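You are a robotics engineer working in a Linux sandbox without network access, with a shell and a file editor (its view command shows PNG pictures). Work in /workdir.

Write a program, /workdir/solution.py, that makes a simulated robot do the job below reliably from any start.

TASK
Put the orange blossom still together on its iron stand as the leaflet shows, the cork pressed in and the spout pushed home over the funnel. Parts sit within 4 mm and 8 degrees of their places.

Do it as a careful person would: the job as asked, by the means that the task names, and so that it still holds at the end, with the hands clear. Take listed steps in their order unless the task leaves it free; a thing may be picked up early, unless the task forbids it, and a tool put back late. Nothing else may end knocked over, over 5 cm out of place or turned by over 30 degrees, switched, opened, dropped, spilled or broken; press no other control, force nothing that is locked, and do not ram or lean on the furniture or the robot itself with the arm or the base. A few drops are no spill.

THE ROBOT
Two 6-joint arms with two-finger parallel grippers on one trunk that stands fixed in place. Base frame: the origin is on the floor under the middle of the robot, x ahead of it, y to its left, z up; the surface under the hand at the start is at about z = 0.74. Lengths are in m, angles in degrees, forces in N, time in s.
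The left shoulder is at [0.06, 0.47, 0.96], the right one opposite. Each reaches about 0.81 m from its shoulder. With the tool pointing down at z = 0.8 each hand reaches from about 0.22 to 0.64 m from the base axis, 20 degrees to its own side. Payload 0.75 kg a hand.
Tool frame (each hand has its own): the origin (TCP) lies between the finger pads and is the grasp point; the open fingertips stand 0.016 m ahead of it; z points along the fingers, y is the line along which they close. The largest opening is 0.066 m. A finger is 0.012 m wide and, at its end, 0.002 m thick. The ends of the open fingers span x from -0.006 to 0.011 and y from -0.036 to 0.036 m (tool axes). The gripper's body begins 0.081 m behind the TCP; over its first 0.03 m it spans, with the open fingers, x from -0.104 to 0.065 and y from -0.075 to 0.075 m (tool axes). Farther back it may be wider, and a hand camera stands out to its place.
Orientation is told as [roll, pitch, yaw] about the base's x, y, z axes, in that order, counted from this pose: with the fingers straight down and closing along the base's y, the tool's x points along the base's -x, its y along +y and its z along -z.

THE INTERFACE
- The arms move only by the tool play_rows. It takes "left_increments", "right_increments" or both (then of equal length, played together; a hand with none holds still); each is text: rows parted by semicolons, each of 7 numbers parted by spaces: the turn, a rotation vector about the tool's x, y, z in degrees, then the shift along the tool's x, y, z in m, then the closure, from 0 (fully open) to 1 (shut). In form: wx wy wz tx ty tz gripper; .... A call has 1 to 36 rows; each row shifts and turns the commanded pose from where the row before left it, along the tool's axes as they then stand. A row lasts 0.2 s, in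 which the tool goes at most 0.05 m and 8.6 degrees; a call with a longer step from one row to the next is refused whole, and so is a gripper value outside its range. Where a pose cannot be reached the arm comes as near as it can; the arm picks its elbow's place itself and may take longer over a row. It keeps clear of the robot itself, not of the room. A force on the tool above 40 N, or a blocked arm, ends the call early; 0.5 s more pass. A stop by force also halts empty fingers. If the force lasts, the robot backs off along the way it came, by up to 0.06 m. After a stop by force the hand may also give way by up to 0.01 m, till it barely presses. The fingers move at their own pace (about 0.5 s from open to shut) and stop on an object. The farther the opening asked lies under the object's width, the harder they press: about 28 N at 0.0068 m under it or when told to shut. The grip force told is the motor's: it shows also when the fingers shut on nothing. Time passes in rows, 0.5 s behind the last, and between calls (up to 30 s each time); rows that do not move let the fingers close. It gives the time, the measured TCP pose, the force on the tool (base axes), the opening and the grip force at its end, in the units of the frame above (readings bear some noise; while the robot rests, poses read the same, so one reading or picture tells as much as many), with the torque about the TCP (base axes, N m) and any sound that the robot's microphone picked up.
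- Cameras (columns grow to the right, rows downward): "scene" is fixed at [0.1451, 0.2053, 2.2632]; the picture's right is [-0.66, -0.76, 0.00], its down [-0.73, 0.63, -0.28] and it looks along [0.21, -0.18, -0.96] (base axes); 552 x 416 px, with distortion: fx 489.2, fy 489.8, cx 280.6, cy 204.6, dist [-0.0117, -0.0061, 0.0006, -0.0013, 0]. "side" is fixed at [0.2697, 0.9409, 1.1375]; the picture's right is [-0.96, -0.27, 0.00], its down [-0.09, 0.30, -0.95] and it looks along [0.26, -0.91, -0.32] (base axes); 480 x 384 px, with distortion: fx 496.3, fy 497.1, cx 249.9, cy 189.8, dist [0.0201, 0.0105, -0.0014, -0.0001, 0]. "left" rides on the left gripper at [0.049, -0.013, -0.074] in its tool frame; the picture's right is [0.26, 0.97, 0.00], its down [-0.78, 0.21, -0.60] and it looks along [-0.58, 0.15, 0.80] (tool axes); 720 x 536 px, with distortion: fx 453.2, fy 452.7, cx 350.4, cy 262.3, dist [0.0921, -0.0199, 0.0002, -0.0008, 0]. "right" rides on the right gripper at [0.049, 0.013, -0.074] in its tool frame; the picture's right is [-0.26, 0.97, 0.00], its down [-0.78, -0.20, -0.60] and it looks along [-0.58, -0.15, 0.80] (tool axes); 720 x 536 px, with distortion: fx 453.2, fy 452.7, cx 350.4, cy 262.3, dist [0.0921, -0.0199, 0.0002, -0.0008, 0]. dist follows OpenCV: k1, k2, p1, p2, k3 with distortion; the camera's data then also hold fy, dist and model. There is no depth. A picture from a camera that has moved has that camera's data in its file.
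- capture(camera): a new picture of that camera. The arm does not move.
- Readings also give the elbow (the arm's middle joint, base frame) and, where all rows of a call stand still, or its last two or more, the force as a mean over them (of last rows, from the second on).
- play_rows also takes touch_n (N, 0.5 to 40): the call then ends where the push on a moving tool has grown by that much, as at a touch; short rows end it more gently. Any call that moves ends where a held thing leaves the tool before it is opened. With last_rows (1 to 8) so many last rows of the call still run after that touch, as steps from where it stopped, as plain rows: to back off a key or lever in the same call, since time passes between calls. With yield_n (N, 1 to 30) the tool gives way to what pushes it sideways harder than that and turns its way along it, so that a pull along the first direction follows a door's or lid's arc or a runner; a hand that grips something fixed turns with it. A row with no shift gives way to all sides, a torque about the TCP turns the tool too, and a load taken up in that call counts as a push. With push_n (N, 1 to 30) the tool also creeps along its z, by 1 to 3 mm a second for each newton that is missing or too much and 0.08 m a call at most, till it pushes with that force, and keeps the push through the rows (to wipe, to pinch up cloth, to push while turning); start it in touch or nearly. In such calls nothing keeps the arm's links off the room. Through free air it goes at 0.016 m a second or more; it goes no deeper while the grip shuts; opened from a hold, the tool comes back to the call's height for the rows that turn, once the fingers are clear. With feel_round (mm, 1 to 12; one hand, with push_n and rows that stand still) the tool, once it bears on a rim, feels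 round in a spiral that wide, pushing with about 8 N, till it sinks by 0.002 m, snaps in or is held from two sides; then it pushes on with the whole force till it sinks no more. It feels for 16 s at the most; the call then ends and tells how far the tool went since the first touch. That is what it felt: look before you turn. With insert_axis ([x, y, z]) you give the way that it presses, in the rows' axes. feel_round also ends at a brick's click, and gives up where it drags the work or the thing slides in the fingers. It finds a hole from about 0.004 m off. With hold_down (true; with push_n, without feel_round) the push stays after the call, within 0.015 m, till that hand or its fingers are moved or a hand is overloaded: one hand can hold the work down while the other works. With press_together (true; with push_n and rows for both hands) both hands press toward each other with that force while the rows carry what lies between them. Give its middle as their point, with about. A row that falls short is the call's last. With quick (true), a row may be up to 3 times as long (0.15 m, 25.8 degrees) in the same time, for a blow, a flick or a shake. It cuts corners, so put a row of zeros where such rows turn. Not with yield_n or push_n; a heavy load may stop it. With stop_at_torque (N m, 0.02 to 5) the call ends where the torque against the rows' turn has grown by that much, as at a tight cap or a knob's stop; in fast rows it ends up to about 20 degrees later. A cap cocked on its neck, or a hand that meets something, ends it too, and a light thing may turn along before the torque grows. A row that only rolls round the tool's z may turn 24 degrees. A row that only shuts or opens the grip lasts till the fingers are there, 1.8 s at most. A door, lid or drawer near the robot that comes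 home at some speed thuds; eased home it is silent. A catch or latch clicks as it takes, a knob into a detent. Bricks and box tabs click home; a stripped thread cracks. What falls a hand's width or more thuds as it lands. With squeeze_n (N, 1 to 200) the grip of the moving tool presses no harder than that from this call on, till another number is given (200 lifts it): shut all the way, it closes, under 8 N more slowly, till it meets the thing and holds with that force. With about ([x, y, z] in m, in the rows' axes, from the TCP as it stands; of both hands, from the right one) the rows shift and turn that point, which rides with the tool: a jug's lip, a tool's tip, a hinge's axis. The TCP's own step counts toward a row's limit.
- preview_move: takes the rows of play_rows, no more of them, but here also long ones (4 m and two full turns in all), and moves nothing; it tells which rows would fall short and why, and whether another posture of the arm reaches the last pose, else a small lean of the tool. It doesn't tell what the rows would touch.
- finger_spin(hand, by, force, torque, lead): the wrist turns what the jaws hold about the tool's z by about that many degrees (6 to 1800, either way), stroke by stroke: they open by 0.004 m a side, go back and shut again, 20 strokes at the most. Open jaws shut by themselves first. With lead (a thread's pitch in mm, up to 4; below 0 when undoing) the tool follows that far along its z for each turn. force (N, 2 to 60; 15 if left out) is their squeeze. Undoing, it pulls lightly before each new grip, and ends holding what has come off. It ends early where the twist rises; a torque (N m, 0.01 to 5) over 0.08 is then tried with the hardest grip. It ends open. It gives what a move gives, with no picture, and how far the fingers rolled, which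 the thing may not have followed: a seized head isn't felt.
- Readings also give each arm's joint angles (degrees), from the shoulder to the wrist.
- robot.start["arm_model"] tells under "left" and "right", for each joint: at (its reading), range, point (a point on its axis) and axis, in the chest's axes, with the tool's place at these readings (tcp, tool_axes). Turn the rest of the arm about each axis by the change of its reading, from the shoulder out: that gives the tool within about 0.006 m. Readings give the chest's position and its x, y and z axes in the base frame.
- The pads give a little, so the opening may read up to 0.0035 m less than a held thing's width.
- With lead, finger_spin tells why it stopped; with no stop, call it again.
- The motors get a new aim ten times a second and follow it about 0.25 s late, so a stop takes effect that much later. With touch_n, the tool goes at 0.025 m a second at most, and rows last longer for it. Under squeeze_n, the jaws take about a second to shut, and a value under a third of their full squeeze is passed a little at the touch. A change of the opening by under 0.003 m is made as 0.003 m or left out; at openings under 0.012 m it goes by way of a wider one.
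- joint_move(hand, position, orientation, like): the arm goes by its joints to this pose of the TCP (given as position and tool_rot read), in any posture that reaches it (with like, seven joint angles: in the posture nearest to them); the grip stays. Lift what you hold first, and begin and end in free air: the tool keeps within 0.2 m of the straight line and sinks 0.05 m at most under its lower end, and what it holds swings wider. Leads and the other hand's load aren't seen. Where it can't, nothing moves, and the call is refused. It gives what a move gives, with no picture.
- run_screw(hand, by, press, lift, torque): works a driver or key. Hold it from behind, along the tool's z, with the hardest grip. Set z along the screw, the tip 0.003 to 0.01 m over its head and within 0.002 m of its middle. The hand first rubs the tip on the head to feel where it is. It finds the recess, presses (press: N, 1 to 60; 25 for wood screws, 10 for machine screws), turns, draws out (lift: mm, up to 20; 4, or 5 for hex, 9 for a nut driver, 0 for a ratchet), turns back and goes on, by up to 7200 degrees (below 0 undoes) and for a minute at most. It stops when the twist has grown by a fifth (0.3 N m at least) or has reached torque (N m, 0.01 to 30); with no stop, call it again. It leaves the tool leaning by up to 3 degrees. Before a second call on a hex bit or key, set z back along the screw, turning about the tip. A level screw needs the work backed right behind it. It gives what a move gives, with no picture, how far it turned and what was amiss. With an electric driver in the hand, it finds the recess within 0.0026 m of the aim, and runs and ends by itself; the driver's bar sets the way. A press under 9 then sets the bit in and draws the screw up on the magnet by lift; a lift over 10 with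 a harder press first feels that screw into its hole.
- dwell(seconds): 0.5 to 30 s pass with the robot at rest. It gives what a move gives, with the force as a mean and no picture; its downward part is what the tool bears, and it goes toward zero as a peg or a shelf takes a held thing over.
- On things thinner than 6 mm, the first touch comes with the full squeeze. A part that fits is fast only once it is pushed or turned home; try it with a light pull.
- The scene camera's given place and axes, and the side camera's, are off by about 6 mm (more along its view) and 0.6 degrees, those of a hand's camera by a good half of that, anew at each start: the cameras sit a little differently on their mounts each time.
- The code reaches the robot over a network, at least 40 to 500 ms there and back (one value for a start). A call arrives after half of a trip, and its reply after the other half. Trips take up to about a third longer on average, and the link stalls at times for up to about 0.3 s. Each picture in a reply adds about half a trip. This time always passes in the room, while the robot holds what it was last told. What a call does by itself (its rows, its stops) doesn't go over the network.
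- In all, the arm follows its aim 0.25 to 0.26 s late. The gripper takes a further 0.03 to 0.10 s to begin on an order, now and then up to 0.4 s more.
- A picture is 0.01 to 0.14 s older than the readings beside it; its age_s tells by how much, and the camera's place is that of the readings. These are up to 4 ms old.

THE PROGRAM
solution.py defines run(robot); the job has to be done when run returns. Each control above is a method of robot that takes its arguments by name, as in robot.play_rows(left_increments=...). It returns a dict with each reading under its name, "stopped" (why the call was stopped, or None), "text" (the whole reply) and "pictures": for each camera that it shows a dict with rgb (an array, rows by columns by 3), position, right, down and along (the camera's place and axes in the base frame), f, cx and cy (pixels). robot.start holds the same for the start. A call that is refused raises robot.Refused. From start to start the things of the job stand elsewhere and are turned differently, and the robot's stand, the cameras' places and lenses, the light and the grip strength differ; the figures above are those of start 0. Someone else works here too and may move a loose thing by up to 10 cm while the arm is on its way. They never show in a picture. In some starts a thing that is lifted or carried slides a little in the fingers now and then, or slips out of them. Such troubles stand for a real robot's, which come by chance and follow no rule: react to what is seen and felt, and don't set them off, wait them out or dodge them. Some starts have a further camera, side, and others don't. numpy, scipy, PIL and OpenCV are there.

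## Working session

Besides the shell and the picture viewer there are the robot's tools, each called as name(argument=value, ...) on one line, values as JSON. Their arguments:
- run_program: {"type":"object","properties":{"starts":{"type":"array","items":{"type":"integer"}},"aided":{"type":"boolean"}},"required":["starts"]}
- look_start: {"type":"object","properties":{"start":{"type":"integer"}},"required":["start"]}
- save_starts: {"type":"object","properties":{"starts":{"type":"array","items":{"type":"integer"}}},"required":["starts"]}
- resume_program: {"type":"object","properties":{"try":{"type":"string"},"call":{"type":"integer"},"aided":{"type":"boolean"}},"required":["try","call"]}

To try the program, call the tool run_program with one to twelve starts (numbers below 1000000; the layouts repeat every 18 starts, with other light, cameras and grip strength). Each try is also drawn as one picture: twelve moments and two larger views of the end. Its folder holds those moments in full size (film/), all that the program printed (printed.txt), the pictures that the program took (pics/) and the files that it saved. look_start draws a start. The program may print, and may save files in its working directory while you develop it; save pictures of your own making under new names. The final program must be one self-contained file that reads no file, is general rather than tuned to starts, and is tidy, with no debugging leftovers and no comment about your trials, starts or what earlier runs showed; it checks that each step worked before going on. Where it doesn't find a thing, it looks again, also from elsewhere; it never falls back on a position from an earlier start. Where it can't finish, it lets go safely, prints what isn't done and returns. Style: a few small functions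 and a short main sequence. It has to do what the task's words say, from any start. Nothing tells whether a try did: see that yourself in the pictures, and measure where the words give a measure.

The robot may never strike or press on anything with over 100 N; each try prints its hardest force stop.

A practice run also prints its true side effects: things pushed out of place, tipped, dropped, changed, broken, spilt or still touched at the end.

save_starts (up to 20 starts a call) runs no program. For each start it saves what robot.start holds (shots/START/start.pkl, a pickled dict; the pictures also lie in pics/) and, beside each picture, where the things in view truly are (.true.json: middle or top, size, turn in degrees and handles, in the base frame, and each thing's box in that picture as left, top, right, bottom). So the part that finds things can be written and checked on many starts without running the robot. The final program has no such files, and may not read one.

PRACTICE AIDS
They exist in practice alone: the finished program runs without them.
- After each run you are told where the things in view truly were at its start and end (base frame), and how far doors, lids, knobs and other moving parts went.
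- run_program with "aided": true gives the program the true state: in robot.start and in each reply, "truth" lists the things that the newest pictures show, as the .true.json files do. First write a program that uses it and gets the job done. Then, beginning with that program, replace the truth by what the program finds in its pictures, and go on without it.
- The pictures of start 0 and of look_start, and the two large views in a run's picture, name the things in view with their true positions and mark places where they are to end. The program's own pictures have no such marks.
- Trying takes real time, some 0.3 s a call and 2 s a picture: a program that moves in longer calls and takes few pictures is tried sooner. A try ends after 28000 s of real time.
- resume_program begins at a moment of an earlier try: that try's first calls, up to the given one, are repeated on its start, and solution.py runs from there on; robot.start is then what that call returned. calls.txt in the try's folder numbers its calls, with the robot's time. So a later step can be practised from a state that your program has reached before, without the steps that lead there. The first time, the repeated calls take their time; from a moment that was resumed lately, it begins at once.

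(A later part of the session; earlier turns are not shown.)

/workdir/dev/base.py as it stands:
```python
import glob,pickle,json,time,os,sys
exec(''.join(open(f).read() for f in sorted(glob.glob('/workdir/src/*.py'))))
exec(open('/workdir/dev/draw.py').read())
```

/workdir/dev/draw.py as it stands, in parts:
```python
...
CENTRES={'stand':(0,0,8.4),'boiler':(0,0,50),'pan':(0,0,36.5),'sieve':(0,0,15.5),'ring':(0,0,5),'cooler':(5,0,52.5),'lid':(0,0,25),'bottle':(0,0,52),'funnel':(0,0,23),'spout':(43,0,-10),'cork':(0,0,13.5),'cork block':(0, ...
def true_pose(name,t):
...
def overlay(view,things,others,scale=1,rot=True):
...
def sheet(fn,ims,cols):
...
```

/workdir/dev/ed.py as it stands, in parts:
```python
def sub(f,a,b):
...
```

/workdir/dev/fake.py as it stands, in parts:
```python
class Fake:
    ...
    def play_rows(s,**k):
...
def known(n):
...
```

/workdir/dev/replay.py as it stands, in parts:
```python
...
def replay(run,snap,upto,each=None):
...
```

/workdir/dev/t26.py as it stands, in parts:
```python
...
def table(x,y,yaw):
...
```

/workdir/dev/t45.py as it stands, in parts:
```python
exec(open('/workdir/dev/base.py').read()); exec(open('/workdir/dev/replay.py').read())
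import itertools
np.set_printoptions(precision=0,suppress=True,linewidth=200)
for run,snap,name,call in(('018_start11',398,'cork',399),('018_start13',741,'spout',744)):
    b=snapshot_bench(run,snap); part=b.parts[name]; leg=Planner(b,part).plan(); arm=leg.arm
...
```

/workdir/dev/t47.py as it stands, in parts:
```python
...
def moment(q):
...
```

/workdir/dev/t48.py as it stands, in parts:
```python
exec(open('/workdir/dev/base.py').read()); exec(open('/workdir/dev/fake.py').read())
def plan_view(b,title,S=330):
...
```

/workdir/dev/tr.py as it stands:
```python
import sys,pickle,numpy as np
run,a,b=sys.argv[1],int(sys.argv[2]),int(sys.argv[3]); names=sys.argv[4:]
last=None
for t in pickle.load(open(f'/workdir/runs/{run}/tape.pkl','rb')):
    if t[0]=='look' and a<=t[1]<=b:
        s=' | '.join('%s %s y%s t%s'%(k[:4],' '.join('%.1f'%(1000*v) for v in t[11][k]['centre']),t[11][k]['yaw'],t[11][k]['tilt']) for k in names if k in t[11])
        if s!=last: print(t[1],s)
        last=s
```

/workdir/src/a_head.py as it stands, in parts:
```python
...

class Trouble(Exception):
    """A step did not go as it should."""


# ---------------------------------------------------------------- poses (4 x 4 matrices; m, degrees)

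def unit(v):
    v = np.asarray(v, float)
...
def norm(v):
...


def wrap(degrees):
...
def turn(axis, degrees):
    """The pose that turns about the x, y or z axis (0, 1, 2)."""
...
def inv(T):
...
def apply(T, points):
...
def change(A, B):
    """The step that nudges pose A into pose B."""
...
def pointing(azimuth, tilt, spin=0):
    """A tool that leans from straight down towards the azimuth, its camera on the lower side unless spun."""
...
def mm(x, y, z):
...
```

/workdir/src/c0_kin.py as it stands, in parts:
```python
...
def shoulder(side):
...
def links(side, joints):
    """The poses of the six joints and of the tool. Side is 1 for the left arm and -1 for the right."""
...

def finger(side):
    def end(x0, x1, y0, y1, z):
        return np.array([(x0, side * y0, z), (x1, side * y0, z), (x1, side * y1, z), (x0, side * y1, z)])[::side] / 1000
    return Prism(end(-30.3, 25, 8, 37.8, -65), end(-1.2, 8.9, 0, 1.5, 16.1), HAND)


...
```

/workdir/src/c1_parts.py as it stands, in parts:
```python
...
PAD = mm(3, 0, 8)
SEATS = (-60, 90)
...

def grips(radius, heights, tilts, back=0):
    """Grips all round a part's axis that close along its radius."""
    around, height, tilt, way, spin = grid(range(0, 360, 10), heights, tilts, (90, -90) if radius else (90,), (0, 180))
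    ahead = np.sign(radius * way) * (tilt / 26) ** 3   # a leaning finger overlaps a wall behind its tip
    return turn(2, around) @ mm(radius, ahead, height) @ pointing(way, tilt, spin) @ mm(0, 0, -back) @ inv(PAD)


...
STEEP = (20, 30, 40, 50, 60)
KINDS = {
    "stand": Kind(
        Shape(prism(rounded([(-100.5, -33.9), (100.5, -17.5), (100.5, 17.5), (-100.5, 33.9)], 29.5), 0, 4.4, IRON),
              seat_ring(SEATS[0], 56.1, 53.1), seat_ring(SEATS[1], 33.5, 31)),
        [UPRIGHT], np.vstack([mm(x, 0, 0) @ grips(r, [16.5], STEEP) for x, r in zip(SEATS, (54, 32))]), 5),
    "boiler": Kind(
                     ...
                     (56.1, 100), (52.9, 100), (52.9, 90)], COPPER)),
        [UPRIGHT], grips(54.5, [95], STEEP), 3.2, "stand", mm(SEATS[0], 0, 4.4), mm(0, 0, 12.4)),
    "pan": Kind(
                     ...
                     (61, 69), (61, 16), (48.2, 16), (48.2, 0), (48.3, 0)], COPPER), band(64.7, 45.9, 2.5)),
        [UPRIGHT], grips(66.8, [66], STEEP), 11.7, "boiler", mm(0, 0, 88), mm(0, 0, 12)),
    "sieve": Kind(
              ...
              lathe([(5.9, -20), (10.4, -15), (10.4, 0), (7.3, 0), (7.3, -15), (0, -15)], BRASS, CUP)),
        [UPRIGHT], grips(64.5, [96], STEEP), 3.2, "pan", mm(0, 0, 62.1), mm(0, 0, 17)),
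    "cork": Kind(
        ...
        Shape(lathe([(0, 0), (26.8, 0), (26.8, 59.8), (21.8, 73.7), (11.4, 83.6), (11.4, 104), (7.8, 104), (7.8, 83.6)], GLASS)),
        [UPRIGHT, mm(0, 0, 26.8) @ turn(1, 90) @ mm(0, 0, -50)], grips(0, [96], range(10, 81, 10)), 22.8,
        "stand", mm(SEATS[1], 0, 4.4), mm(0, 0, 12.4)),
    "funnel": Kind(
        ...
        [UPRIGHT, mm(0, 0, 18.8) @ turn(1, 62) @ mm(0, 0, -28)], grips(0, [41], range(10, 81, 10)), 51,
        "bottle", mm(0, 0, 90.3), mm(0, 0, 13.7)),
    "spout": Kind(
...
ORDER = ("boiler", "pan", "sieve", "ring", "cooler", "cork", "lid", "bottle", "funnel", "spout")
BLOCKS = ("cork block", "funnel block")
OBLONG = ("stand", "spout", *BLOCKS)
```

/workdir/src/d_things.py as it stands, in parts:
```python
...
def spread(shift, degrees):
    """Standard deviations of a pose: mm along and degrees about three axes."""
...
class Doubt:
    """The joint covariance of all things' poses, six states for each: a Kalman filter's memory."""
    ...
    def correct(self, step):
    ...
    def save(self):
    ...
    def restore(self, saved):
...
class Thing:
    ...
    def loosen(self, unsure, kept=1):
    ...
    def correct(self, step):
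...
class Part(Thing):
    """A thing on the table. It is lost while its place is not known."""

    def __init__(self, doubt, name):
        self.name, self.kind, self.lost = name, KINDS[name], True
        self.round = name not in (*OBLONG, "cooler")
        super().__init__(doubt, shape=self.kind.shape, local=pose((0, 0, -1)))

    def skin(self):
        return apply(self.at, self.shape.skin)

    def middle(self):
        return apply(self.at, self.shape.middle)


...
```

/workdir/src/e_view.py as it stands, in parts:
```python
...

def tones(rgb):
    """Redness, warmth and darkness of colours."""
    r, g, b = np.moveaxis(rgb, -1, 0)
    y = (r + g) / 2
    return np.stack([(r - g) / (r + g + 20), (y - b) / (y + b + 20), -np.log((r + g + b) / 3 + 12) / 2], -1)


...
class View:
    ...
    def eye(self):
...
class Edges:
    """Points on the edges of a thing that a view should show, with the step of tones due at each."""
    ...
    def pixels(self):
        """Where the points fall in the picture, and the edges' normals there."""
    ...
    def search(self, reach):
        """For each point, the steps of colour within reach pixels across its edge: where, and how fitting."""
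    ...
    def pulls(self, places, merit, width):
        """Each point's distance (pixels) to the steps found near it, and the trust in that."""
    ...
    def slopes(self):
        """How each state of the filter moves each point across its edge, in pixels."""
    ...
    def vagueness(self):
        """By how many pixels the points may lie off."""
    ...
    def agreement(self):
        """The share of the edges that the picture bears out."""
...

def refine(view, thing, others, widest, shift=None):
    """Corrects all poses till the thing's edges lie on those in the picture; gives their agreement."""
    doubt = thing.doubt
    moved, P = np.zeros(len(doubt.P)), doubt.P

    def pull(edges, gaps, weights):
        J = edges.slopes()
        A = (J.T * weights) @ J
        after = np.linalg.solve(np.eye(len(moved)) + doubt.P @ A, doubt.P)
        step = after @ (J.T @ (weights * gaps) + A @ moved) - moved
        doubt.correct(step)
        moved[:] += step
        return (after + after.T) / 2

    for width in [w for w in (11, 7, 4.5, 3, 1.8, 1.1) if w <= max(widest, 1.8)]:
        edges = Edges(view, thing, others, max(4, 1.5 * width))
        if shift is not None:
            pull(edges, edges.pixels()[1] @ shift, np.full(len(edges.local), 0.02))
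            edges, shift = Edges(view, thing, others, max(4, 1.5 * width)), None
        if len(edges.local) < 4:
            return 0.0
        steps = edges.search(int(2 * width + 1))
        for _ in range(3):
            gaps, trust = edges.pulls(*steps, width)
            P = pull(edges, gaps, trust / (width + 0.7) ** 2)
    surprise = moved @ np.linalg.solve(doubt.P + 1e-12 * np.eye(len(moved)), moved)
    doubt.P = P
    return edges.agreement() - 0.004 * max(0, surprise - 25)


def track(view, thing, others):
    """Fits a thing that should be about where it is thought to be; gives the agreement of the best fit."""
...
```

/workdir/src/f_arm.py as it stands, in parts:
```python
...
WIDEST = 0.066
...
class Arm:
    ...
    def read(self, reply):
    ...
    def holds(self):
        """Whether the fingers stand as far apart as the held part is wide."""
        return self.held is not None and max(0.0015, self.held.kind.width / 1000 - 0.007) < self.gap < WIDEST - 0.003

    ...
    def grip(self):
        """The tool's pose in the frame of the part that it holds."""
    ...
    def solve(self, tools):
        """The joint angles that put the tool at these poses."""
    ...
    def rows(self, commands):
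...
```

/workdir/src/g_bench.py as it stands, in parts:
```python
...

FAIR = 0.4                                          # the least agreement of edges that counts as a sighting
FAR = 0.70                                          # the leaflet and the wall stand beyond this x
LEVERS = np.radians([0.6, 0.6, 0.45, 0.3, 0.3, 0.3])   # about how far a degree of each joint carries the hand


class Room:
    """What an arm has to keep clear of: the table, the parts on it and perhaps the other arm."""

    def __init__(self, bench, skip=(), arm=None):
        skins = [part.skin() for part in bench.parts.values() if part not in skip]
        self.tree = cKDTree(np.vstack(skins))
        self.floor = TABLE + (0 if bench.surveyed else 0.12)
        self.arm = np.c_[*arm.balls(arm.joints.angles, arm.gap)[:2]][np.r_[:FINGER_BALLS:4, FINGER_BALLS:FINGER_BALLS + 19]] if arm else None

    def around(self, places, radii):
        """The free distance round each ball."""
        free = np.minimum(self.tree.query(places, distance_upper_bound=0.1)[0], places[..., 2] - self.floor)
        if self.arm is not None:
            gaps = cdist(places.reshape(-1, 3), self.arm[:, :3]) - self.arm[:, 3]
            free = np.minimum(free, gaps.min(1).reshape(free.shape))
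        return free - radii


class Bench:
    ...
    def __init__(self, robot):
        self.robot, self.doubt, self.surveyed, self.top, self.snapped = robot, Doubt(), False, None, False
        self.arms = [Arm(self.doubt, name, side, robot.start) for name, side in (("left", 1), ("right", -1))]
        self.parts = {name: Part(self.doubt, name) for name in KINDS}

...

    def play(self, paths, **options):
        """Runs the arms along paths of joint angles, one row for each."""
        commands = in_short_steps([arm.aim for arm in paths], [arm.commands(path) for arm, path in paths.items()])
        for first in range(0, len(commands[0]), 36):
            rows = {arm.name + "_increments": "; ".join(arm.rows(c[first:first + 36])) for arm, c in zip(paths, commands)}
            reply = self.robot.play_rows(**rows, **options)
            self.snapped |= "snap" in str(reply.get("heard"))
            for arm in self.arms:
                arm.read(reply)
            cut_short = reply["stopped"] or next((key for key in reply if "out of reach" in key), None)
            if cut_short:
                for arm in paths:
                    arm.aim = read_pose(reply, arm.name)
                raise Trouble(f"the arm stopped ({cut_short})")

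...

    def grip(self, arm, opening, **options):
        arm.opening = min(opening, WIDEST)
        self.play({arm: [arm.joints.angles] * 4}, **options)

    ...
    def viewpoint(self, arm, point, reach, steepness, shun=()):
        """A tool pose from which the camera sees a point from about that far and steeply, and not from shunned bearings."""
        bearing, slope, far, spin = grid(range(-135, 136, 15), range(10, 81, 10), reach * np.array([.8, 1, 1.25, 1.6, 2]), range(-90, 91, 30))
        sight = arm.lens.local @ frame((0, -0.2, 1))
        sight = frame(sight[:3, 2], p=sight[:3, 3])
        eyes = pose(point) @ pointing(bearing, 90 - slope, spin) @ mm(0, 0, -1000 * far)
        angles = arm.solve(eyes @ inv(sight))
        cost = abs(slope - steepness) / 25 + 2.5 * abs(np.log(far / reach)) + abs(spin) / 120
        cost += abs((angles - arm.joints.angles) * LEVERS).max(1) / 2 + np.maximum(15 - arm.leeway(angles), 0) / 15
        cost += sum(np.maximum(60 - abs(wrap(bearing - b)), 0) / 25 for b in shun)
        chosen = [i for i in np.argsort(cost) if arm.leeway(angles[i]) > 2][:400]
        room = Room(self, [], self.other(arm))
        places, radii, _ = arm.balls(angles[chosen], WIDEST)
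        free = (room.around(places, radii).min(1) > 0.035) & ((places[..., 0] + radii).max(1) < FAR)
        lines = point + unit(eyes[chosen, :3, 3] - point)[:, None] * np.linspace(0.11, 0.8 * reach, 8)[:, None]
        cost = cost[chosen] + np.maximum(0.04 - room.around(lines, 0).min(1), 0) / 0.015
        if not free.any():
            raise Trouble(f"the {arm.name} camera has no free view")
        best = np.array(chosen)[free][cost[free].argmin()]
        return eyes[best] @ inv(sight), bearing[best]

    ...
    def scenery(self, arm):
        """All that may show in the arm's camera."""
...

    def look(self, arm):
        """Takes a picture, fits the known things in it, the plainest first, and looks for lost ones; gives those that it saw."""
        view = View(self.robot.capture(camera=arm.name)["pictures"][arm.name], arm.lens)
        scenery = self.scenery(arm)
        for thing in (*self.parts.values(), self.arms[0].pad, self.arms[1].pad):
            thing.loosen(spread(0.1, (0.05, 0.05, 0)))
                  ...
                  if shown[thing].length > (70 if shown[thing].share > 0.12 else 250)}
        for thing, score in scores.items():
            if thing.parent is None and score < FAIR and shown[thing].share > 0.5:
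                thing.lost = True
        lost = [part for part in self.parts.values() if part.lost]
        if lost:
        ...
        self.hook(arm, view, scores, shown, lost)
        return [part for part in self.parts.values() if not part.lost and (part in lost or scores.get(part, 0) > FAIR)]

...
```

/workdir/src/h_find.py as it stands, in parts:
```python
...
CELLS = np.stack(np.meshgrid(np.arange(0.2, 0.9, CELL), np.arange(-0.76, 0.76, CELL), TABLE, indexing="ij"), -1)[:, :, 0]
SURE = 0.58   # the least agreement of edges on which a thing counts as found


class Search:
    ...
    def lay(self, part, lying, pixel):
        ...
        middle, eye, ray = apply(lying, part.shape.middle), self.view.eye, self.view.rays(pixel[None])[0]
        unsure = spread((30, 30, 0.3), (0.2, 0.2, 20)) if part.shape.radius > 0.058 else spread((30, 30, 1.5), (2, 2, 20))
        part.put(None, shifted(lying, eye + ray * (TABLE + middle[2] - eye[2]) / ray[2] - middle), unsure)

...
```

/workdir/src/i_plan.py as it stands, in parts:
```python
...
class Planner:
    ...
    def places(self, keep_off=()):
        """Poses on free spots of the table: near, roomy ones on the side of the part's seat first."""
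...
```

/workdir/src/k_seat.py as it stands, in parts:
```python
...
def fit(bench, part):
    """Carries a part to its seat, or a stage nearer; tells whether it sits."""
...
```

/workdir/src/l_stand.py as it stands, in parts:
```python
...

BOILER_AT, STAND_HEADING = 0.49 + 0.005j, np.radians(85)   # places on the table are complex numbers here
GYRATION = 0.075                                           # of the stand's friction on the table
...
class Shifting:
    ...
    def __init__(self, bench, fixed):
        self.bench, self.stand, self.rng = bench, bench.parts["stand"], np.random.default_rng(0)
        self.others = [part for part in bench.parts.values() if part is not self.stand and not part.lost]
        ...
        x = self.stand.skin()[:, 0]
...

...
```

View /workdir/v/m.png

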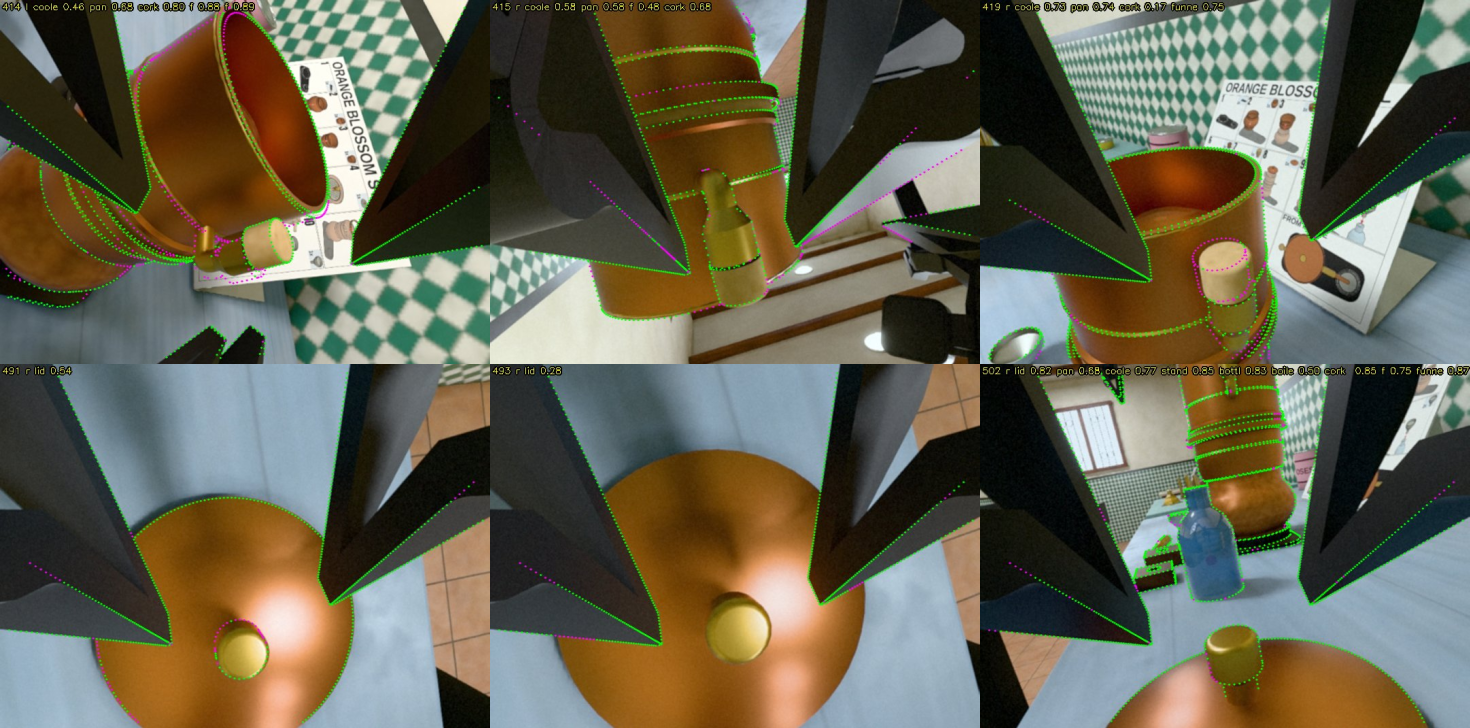

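```bash
cd /workdir; cat > dev/t50.py <<'E'
exec(open('/workdir/dev/base.py').read()); exec(open('/workdir/dev/replay.py').read())
np.set_printoptions(precision=1,suppress=True,linewidth=200)
ims=[]
for run,snap,call,name in(('018_start13',415,419,'cork'),('018_start13',488,491,'lid'),('018_start13',488,493,'lid'),('018_start11',466,468,'lid')):
    b,view,arm=replay(run,snap,call); p=b.parts[name]; sc=b.scenery(arm)
    if name=='cork':
        for k in('cooler','pan'): track(view,b.parts[k],sc)
    e=Edges(view,p,sc,7); print(run,call,'vague %.1f'%e.vagueness(),'share %.2f'%e.share,e.length,'own sd',np.sqrt(np.diag(b.doubt.P)[p.slot])*np.r_[[1000]*3,[57.3]*3])
    ims.append(overlay(view,[p],sc)); s0=b.doubt.save(); a0=inv(arm.lens.at)@p.at
    for un in(0,spread(2,1.5),spread(5,3)):
        b.doubt.restore(s0); p.loosen(un); s=track(view,p,sc); c=change(a0,inv(arm.lens.at)@p.at); print('  %.2f'%s,c[:3]*1000,np.degrees(c[3:]))
    ims.append(overlay(view,[p],sc))
sheet('v/m.png',[cv2.resize(i,None,fx=0.55,fy=0.55,interpolation=cv2.INTER_AREA) for i in ims],4)
E
OMP_NUM_THREADS=1 python3 dev/t50.py
```

```text
018_start13 419 vague 0.7 share 0.77 469 own sd [0.2 0.2 0.1 0.4 0.5 0. ]
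  0.17 [0. 0. 0.] [0. 0. 0.]
  0.81 [-2.  -1.7  0.4] [-0.2  0.4  0.8]
  0.81 [-1.9 -1.7  0.5] [-0.2  0.5  0.9]
018_start13 491 vague 7.0 share 0.61 1148 own sd [ 2.1  1.4  0.3  0.2  0.2 19.9]
  0.83 [ 0.3 -0.2 -0.7] [-0.1 -0.  -0.1]
  0.82 [ 0.4 -0.2 -0.7] [-0.  -0.2  0. ]
  0.82 [ 0.4 -0.2 -0.7] [ 0.  -0.2  0. ]
018_start13 493 vague 3.7 share 0.58 1092 own sd [ 2.   1.3  0.3  0.1  0.2 19.9]
  0.83 [-0.3 -0.  -0.6] [-0.2  0.1 -0.1]
  0.82 [-0.3 -0.  -0.6] [-0.1  0.  -0. ]
  0.82 [-0.3 -0.  -0.6] [-0.1  0.   0. ]
018_start11 468 vague 7.3 share 0.63 1183 own sd [ 2.8  2.1  0.3  0.2  0.2 18.7]
  0.83 [-2.1 -3.   0.1] [ 0.3 -0.7 -1.8]
  0.82 [-2.1 -3.   0.2] [ 0.6 -0.7 -0.3]
  0.82 [-2.1 -3.   0.2] [ 0.6 -0.7 -0.1]
```

View /workdir/v/m.png

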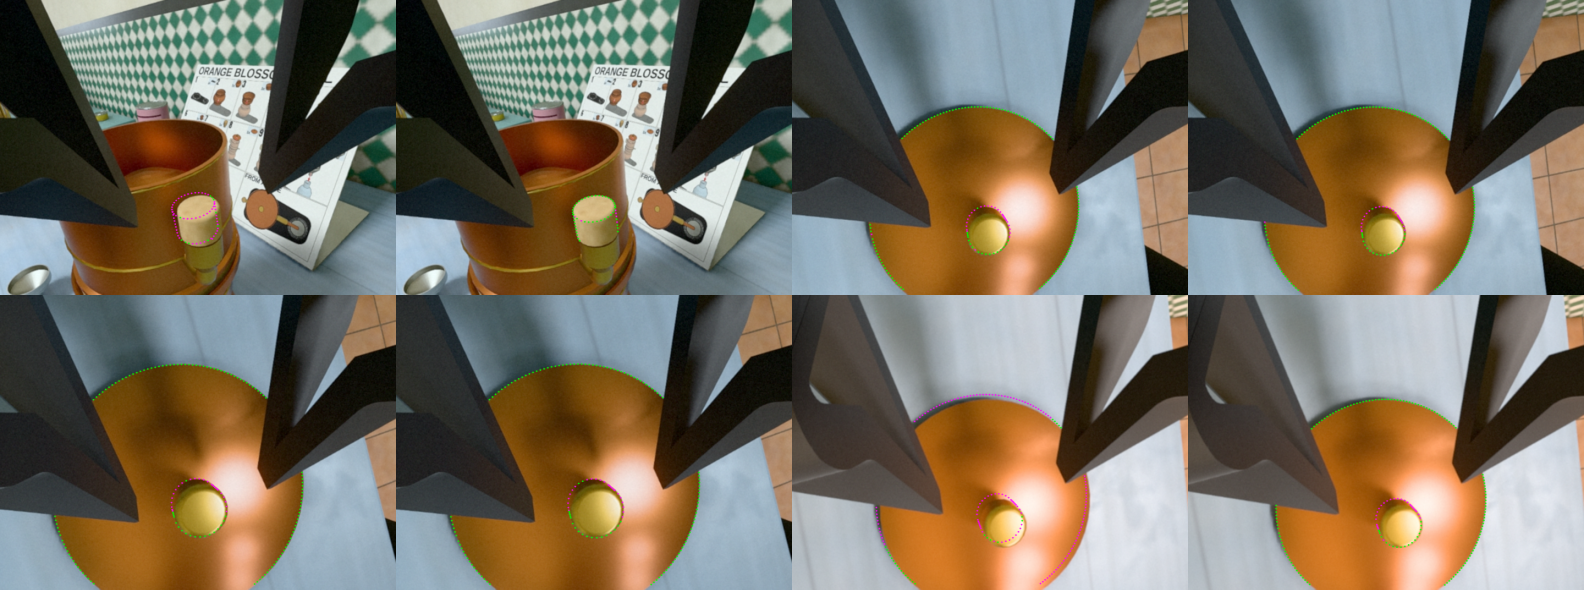

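```bash
cd /workdir; cat > dev/t51.py <<'E'
exec(open('/workdir/dev/base.py').read())
np.set_printoptions(precision=1,suppress=True,linewidth=200)
for f in sorted(glob.glob(sys.argv[1]+'/tape.pkl')):
    T={}
    for t in pickle.load(open(f,'rb')):
        if t[0]=='look': T.update(t[11])
    if 'stand' not in T: continue
    S=true_pose('stand',T['stand']); out=[]
    def ideal(n): return S if n=='stand' else ideal(KINDS[n].support)@KINDS[n].seat
    for n in ORDER:
        if n in T:
            d=(np.array(T[n]['centre'])-apply(ideal(n),np.array(CENTRES[n])/1000))@S[:3,:3]*1000
            if norm(d)<30: out.append('%s %.1f %.1f %.1f t%.0f'%(n[:4],*d,T[n]['tilt'])+(' y%.0f'%wrap(T[n]['yaw']-T['stand']['yaw']) if n in('cooler','spout') else ''))
    print(f.split('/')[1],' | '.join(out))
E
python3 dev/t51.py 'runs/018_*'; python3 dev/tr.py 018_start13 615 632 funnel bottle; python3 - <<'E'
import pickle
T=pickle.load(open('/workdir/runs/018_start13/tape.pkl','rb'))
L=[t for t in T if t[0]=='look' and t[1]==626][0]
print(L[11]['funnel']); print(L[11]['bottle'])
E
```

```text
018_start11 boil -0.2 -1.9 1.0 t0 | pan -0.1 0.1 0.5 t0 | siev -2.1 0.2 0.5 t0 | ring -1.1 -0.8 1.0 t0 | cool -2.1 -0.0 0.4 t0 y0 | cork -1.1 -1.3 1.6 t0 | lid -2.1 -0.7 0.9 t0 | bott -0.8 1.3 1.0 t0 | funn -0.8 1.3 -3.3 t0
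018_start13 bott -0.2 -0.9 1.0 t0 | funn -0.2 -0.9 -3.3 t0
018_start15 boil -5.6 9.1 11.0 t14
018_start3 boil 2.0 -0.0 1.0 t0 | pan 2.8 6.0 10.5 t12
018_start7 boil -0.5 -2.5 1.0 t0 | pan -1.5 -2.7 0.5 t0 | siev -2.3 -3.9 0.5 t0 | ring -2.3 -3.9 1.0 t0
018_start8 boil -0.1 -0.9 1.0 t0 | pan -0.1 0.1 0.5 t0 | siev 0.9 0.1 0.5 t0 | ring 0.9 -0.9 1.0 t0
620 funn 515.0 146.0 854.0 y99.0 t0 | bott 515.0 145.0 797.0 y-126.0 t0
{'name': 'tin funnel', 'centre': [0.515, 0.146, 0.854], 'size': [0.052, 0.049, 0.046], 'yaw': 99.0, 'tilt': 0, 'foot_top_z': [0.831, 0.877]}
{'name': 'blossom water bottle', 'centre': [0.515, 0.145, 0.797], 'size': [0.054, 0.054, 0.104], 'yaw': -126.0, 'tilt': 0, 'foot_top_z': [0.745, 0.849]}
```

```bash
cd /workdir; cat dev/ed.py; cat > /tmp/e1.py <<'E'
exec(open('/workdir/dev/ed.py').read())
sub('a_head','''class Trouble(Exception):
    """A step did not go as it should."""
''','''class Trouble(Exception):
    """A step did not go as it should."""


class Failure(Exception):
    """A step went wrong too often to try it again."""
''')
sub('c1_parts','def grips(radius, heights, tilts, back=0):','def grips(radius, heights, tilts, back=0, inward=0):')
sub('c1_parts','''    return turn(2, around) @ mm(radius, ahead, height) @ pointing(way, tilt, spin) @ mm(0, 0, -back) @ inv(PAD)''',
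'''    pinch = turn(2, around) @ mm(radius, ahead, height) @ turn(1, inward)
    return pinch @ pointing(way, tilt, spin) @ mm(0, 0, -back) @ inv(PAD)''')
sub('c1_parts','grips(54.5, [95], STEEP), 3.2, "stand", mm(SEATS[0], 0, 4.4), mm(0, 0, 12.4)','grips(54.5, [93], STEEP), 3.2, "stand", mm(SEATS[0], 0, 4.9), mm(0, 0, 12)')
sub('c1_parts','grips(66.8, [66], STEEP), 11.7,','grips(66.85, [67], (0, 10, 20, 30), -16, 15), 12.4,')
sub('c1_parts','grips(64.5, [96], STEEP)','grips(64.5, [90], STEEP)')
sub('c1_parts','grips(0, [96], range(10, 81, 10)), 22.8','grips(0, [94], range(10, 81, 10)), 22.8')
sub('c1_parts','mm(SEATS[1], 0, 4.4), mm(0, 0, 12.4)','mm(SEATS[1], 0, 4.9), mm(0, 0, 12)')
sub('c1_parts','"bottle", mm(0, 0, 90.3), mm(0, 0, 13.7)','"bottle", mm(0, 0, 86), mm(0, 0, 18)')
sub('c1_parts','''OBLONG = ("stand", "spout", *BLOCKS)
''','''OBLONG = ("stand", "spout", *BLOCKS)
WEIGHTS = {"cooler": 4.5, "boiler": 3.5, "pan": 2.5}   # N; the others are light
''')
sub('c0_kin','''def finger(side):''','''def strain(side, joints):
    """About the torque (N m) with which the shoulder holds up the arm's own weight."""
    outward = links(side, joints)[..., (2, 3, 6), :2, 3] - shoulder(side)[:2]
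    return np.linalg.norm(outward, axis=-1) @ (8.6, 7.7, 4)


def finger(side):''')
sub('d_things','''    """A thing on the table. It is lost while its place is not known."""''','''    """A thing on the table. It is lost while its place is not known, and may lie askew once it has fallen."""''')
sub('d_things','''        self.name, self.kind, self.lost = name, KINDS[name], True
''','''        self.name, self.kind, self.lost, self.fallen = name, KINDS[name], True, False
''')
s=open('/workdir/src/e_view.py').read()
s=s[:s.index('def refine(')]+'''def refine(view, thing, others, widest, shift=None, start=0):
    """Corrects all poses till the thing's edges lie on those in the picture; gives their agreement."""
    doubt = thing.doubt
    moved, P = np.zeros(len(doubt.P)) + start, doubt.P

    def pull(edges, gaps, weights):
        J = edges.slopes()
        A = (J.T * weights) @ J
        after = np.linalg.solve(np.eye(len(moved)) + doubt.P @ A, doubt.P)
        step = after @ (J.T @ (weights * gaps) + A @ moved) - moved
        doubt.correct(step)
        moved[:] += step
        return (after + after.T) / 2

    for width in [w for w in (11, 7, 4.5, 3, 1.8, 1.1) if w <= max(widest, 1.8)]:
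        edges = Edges(view, thing, others, max(4, 1.5 * width))
        if shift is not None:
            pull(edges, edges.pixels()[1] @ shift, np.full(len(edges.local), 0.02))
            edges, shift = Edges(view, thing, others, max(4, 1.5 * width)), None
        if len(edges.local) < 4:
            return 0.0
        steps = edges.search(int(2 * width + 1))
        for _ in range(3):
            gaps, trust = edges.pulls(*steps, width)
            P = pull(edges, gaps, trust / (width + 0.7) ** 2)
    surprise = moved @ np.linalg.solve(doubt.P + 1e-12 * np.eye(len(moved)), moved)
    doubt.P = P
    return edges.agreement() - 0.004 * max(0, surprise - 25)


def fits(view, thing, others, start=0):
    """Fits of a thing from where it stands and from the best shifts: the agreement of each, and the poses after it."""
    edges, doubt = Edges(view, thing, others, 7), thing.doubt
    if edges.length:
        vague, before = edges.vagueness(), doubt.save()
        shifts = edges.shifts(min(2.5 * vague, 70), 2) if vague > 4 else []
        for widest, shift in [(min(2.5 * vague, 11), None), *((7, shift) for _, shift in shifts)]:
            doubt.restore(before)
            yield refine(view, thing, others, widest, shift, start), doubt.save()


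def far_fits(view, thing, others):
    """Fits of a thing that may have shifted unseen: from where it stands, and from chance poses if it is vague."""
    doubt = thing.doubt
    thing.loosen(spread(3, 2))
    vague, before = Edges(view, thing, others, 7).vagueness(), doubt.save()
    starts = CHANCE.multivariate_normal(np.zeros(len(doubt.P)), doubt.P, 10, check_valid="ignore", method="eigh")
    for start in [0 * starts[0], *starts[:len(starts) * (vague > 25)]]:
        doubt.restore(before)
        doubt.correct(start)
        yield from fits(view, thing, others, start)


def track(view, thing, others):
    """Fits a thing that should be about where it is thought to be; gives the agreement of the best fit."""
    doubt = thing.doubt
    before = doubt.save()
    score, after = max(fits(view, thing, others), key=lambda fit: fit[0], default=(0, None))
    if score < SURE and after and isinstance(thing, Part):
        doubt.restore(before)
        least = max(score, FAIR) + SURE - FAIR
        better = (fit for fit in far_fits(view, thing, others) if fit[0] > least)
        score, after = max(better, key=lambda fit: fit[0], default=(score, after))
    doubt.restore(after if score > FAIR else before)
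    return score
'''
s=s.replace('''def tones(rgb):''','''FAIR, SURE = 0.4, 0.58   # the least agreement of edges on which a thing counts as seen again, or as found afresh
CHANCE = np.random.default_rng(0)


def tones(rgb):''',1)
open('/workdir/src/e_view.py','w').write(s)
sub('h_find','''SURE = 0.58   # the least agreement of edges on which a thing counts as found
''','')
sub('h_find','''        unsure = spread((30, 30, 0.3), (0.2, 0.2, 20)) if part.shape.radius > 0.058 else spread((30, 30, 1.5), (2, 2, 20))
''','''        height, tilt = (6, 7) if part.fallen else (0.3, 0.2) if part.shape.radius > 0.058 else (1.5, 2)
        unsure = spread((30, 30, height), (tilt, tilt, 20))
''')
sub('f_arm','max(0.0015, self.held.kind.width / 1000 - 0.007)','max(0.0007, self.held.kind.width / 1000 - 0.007)')
sub('g_bench','''FAIR = 0.4                                          # the least agreement of edges that counts as a sighting
FAR = 0.70                                          # the leaflet and the wall stand beyond this x
''','''FAR = 0.70                                             # the leaflet and the wall stand beyond this x
TRUNK = 0.19, 0.89                                     # the robot's own body fills the room behind this x, under this z
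''')
sub('g_bench','''keep clear of: the table, the parts on it and''','''keep clear of: the trunk, the table, the parts on it and''')
sub('g_bench','''        free = np.minimum(self.tree.query(places, distance_upper_bound=0.1)[0], places[..., 2] - self.floor)
''','''        free = np.minimum(self.tree.query(places, distance_upper_bound=0.1)[0], places[..., 2] - self.floor)
        free = np.minimum(free, (places[..., ::2] - TRUNK).max(-1))
''')
sub('g_bench','''        self.robot, self.doubt, self.surveyed, self.top, self.snapped = robot, Doubt(), False, None, False
''','''        self.robot, self.doubt, self.surveyed, self.snapped, self.troubles = robot, Doubt(), False, False, 0
        self.top = self.berth = None   # the free part of the table, and the pose to which the stand was brought
''')
sub('g_bench','''    def play(self, paths, **options):''','''    def whim(self, count):
        """Chance numbers to add to costs, so that a step that went wrong is tried in another way."""
        return min(self.troubles, 3) * CHANCE.random(count)

    def play(self, paths):''')
sub('g_bench','''            rows = {arm.name + "_increments": "; ".join(arm.rows(c[first:first + 36])) for arm, c in zip(paths, commands)}
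            reply = self.robot.play_rows(**rows, **options)
''','''            rows = {arm.name + "_increments": "; ".join(arm.rows(c[first:first + 36])) for arm, c in zip(paths, commands)}
            reply = self.robot.play_rows(**rows)
''')
sub('g_bench','''    def grip(self, arm, opening, **options):
        arm.opening = min(opening, WIDEST)
        self.play({arm: [arm.joints.angles] * 4}, **options)''','''    def grip(self, arm, opening):
        arm.opening = min(opening, WIDEST)
        self.play({arm: [arm.joints.angles] * 4})''')
sub('g_bench','''for b in shun)
''','''for b in shun) + 0.6 * self.whim(len(cost))
''')
sub('g_bench','''    def look(self, arm):
        """Takes a picture, fits the known things in it, the plainest first, and looks for lost ones; gives those that it saw."""''',
'''    def look(self, arm, least=FAIR):
        """Fits the known things in a new picture, the plainest first, and looks for lost ones; gives the parts seen."""''')
sub('g_bench','''        for thing, score in scores.items():
            if thing.parent is None and score < FAIR and shown[thing].share > 0.5:
''','''        bearing = [part.parent for part in self.parts.values()]
        for thing, score in scores.items():
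            if thing.parent is None and thing not in bearing and score < FAIR and shown[thing].share > 0.5:
''')
sub('g_bench','scores.get(part, 0) > FAIR)]','scores.get(part, 0) > least)]')
sub('l_stand','0.49 + 0.005j','0.485 - 0.01j')
sub('l_stand','np.random.default_rng(0)','np.random.default_rng(bench.troubles)')
E
python3 /tmp/e1.py; git status 2>/dev/null | head -2; cp -r src old/src_$(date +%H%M)
```

```text
def sub(f,a,b):
    f='/workdir/'+f; s=open(f).read(); assert s.count(a)==1,(f,s.count(a),a); open(f,'w').write(s.replace(a,b))Traceback (most recent call last):
  File "/tmp/e1.py", line 2, in <module>
    sub('a_head','''class Trouble(Exception):
    ~~~^^^^^^^^^^^^^^^^^^^^^^^^^^^^^^^^^^^^^^
        """A step did not go as it should."""
        ^^^^^^^^^^^^^^^^^^^^^^^^^^^^^^^^^^^^^
    ...<5 lines>...
        """A step went wrong too often to try it again."""
        ^^^^^^^^^^^^^^^^^^^^^^^^^^^^^^^^^^^^^^^^^^^^^^^^^^
    ''')
    ^^^^
  File "<string>", line 2, in sub
FileNotFoundError: [Errno 2] No such file or directory: '/workdir/a_head'
```

```bash
cd /workdir; cat > dev/ed.py <<'E'
def sub(f,a,b):
    f='/workdir/'+(f if '/' in f else 'src/'+f+'.py'); s=open(f).read(); assert s.count(a)==1,(f,s.count(a),a); open(f,'w').write(s.replace(a,b))
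E
python3 /tmp/e1.py; python3 - <<'E'
exec(open('/workdir/dev/base.py').read())
exec(open('/workdir/dev/t47.py').read().split('if __name__')[0].split('\n',1)[1])
q=np.random.default_rng(0).uniform((-50,-10,30,-90,20,-90),(50,65,110,90,110,90),(2000,6))
d=strain(1,q)-moment(q); print(d.mean(),d.std(),d[moment(q)>8.5].mean(),d[moment(q)>8.5].std())
E
```

```text
Traceback (most recent call last):
  File "<stdin>", line 4, in <module>
  File "<string>", line 325, in strain
ValueError: matmul: Input operand 1 has a mismatch in its core dimension 0, with gufunc signature (n?,k),(k,m?)->(n?,m?) (size 3 is different from 2000)
```

```bash
cd /workdir; python3 - <<'E'
exec(open('/workdir/dev/ed.py').read())
sub('c0_kin','''    outward = links(side, joints)[..., (2, 3, 6), :2, 3] - shoulder(side)[:2]
    return np.linalg.norm(outward, axis=-1) @ (8.6, 7.7, 4)''','''    levers = np.linalg.norm(links(side, joints)[..., :2, 3] - shoulder(side)[:2], axis=-1)
    return levers @ (0, 0, 8.6, 7.7, 0, 0, 4)''')
exec(open('/workdir/dev/base.py').read())
exec(open('/workdir/dev/t47.py').read().split('if __name__')[0].split('\n',1)[1])
q=np.random.default_rng(0).uniform((-50,-10,30,-90,20,-90),(50,65,110,90,110,90),(2000,6))
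d=strain(1,q)-moment(q); print(d.mean(),d.std(),d[moment(q)>8.5].mean(),d[moment(q)>8.5].std())
E
```

```text
0.12066807379518517 0.08403375779917202 0.03291548006264788 0.046605299889799175
```

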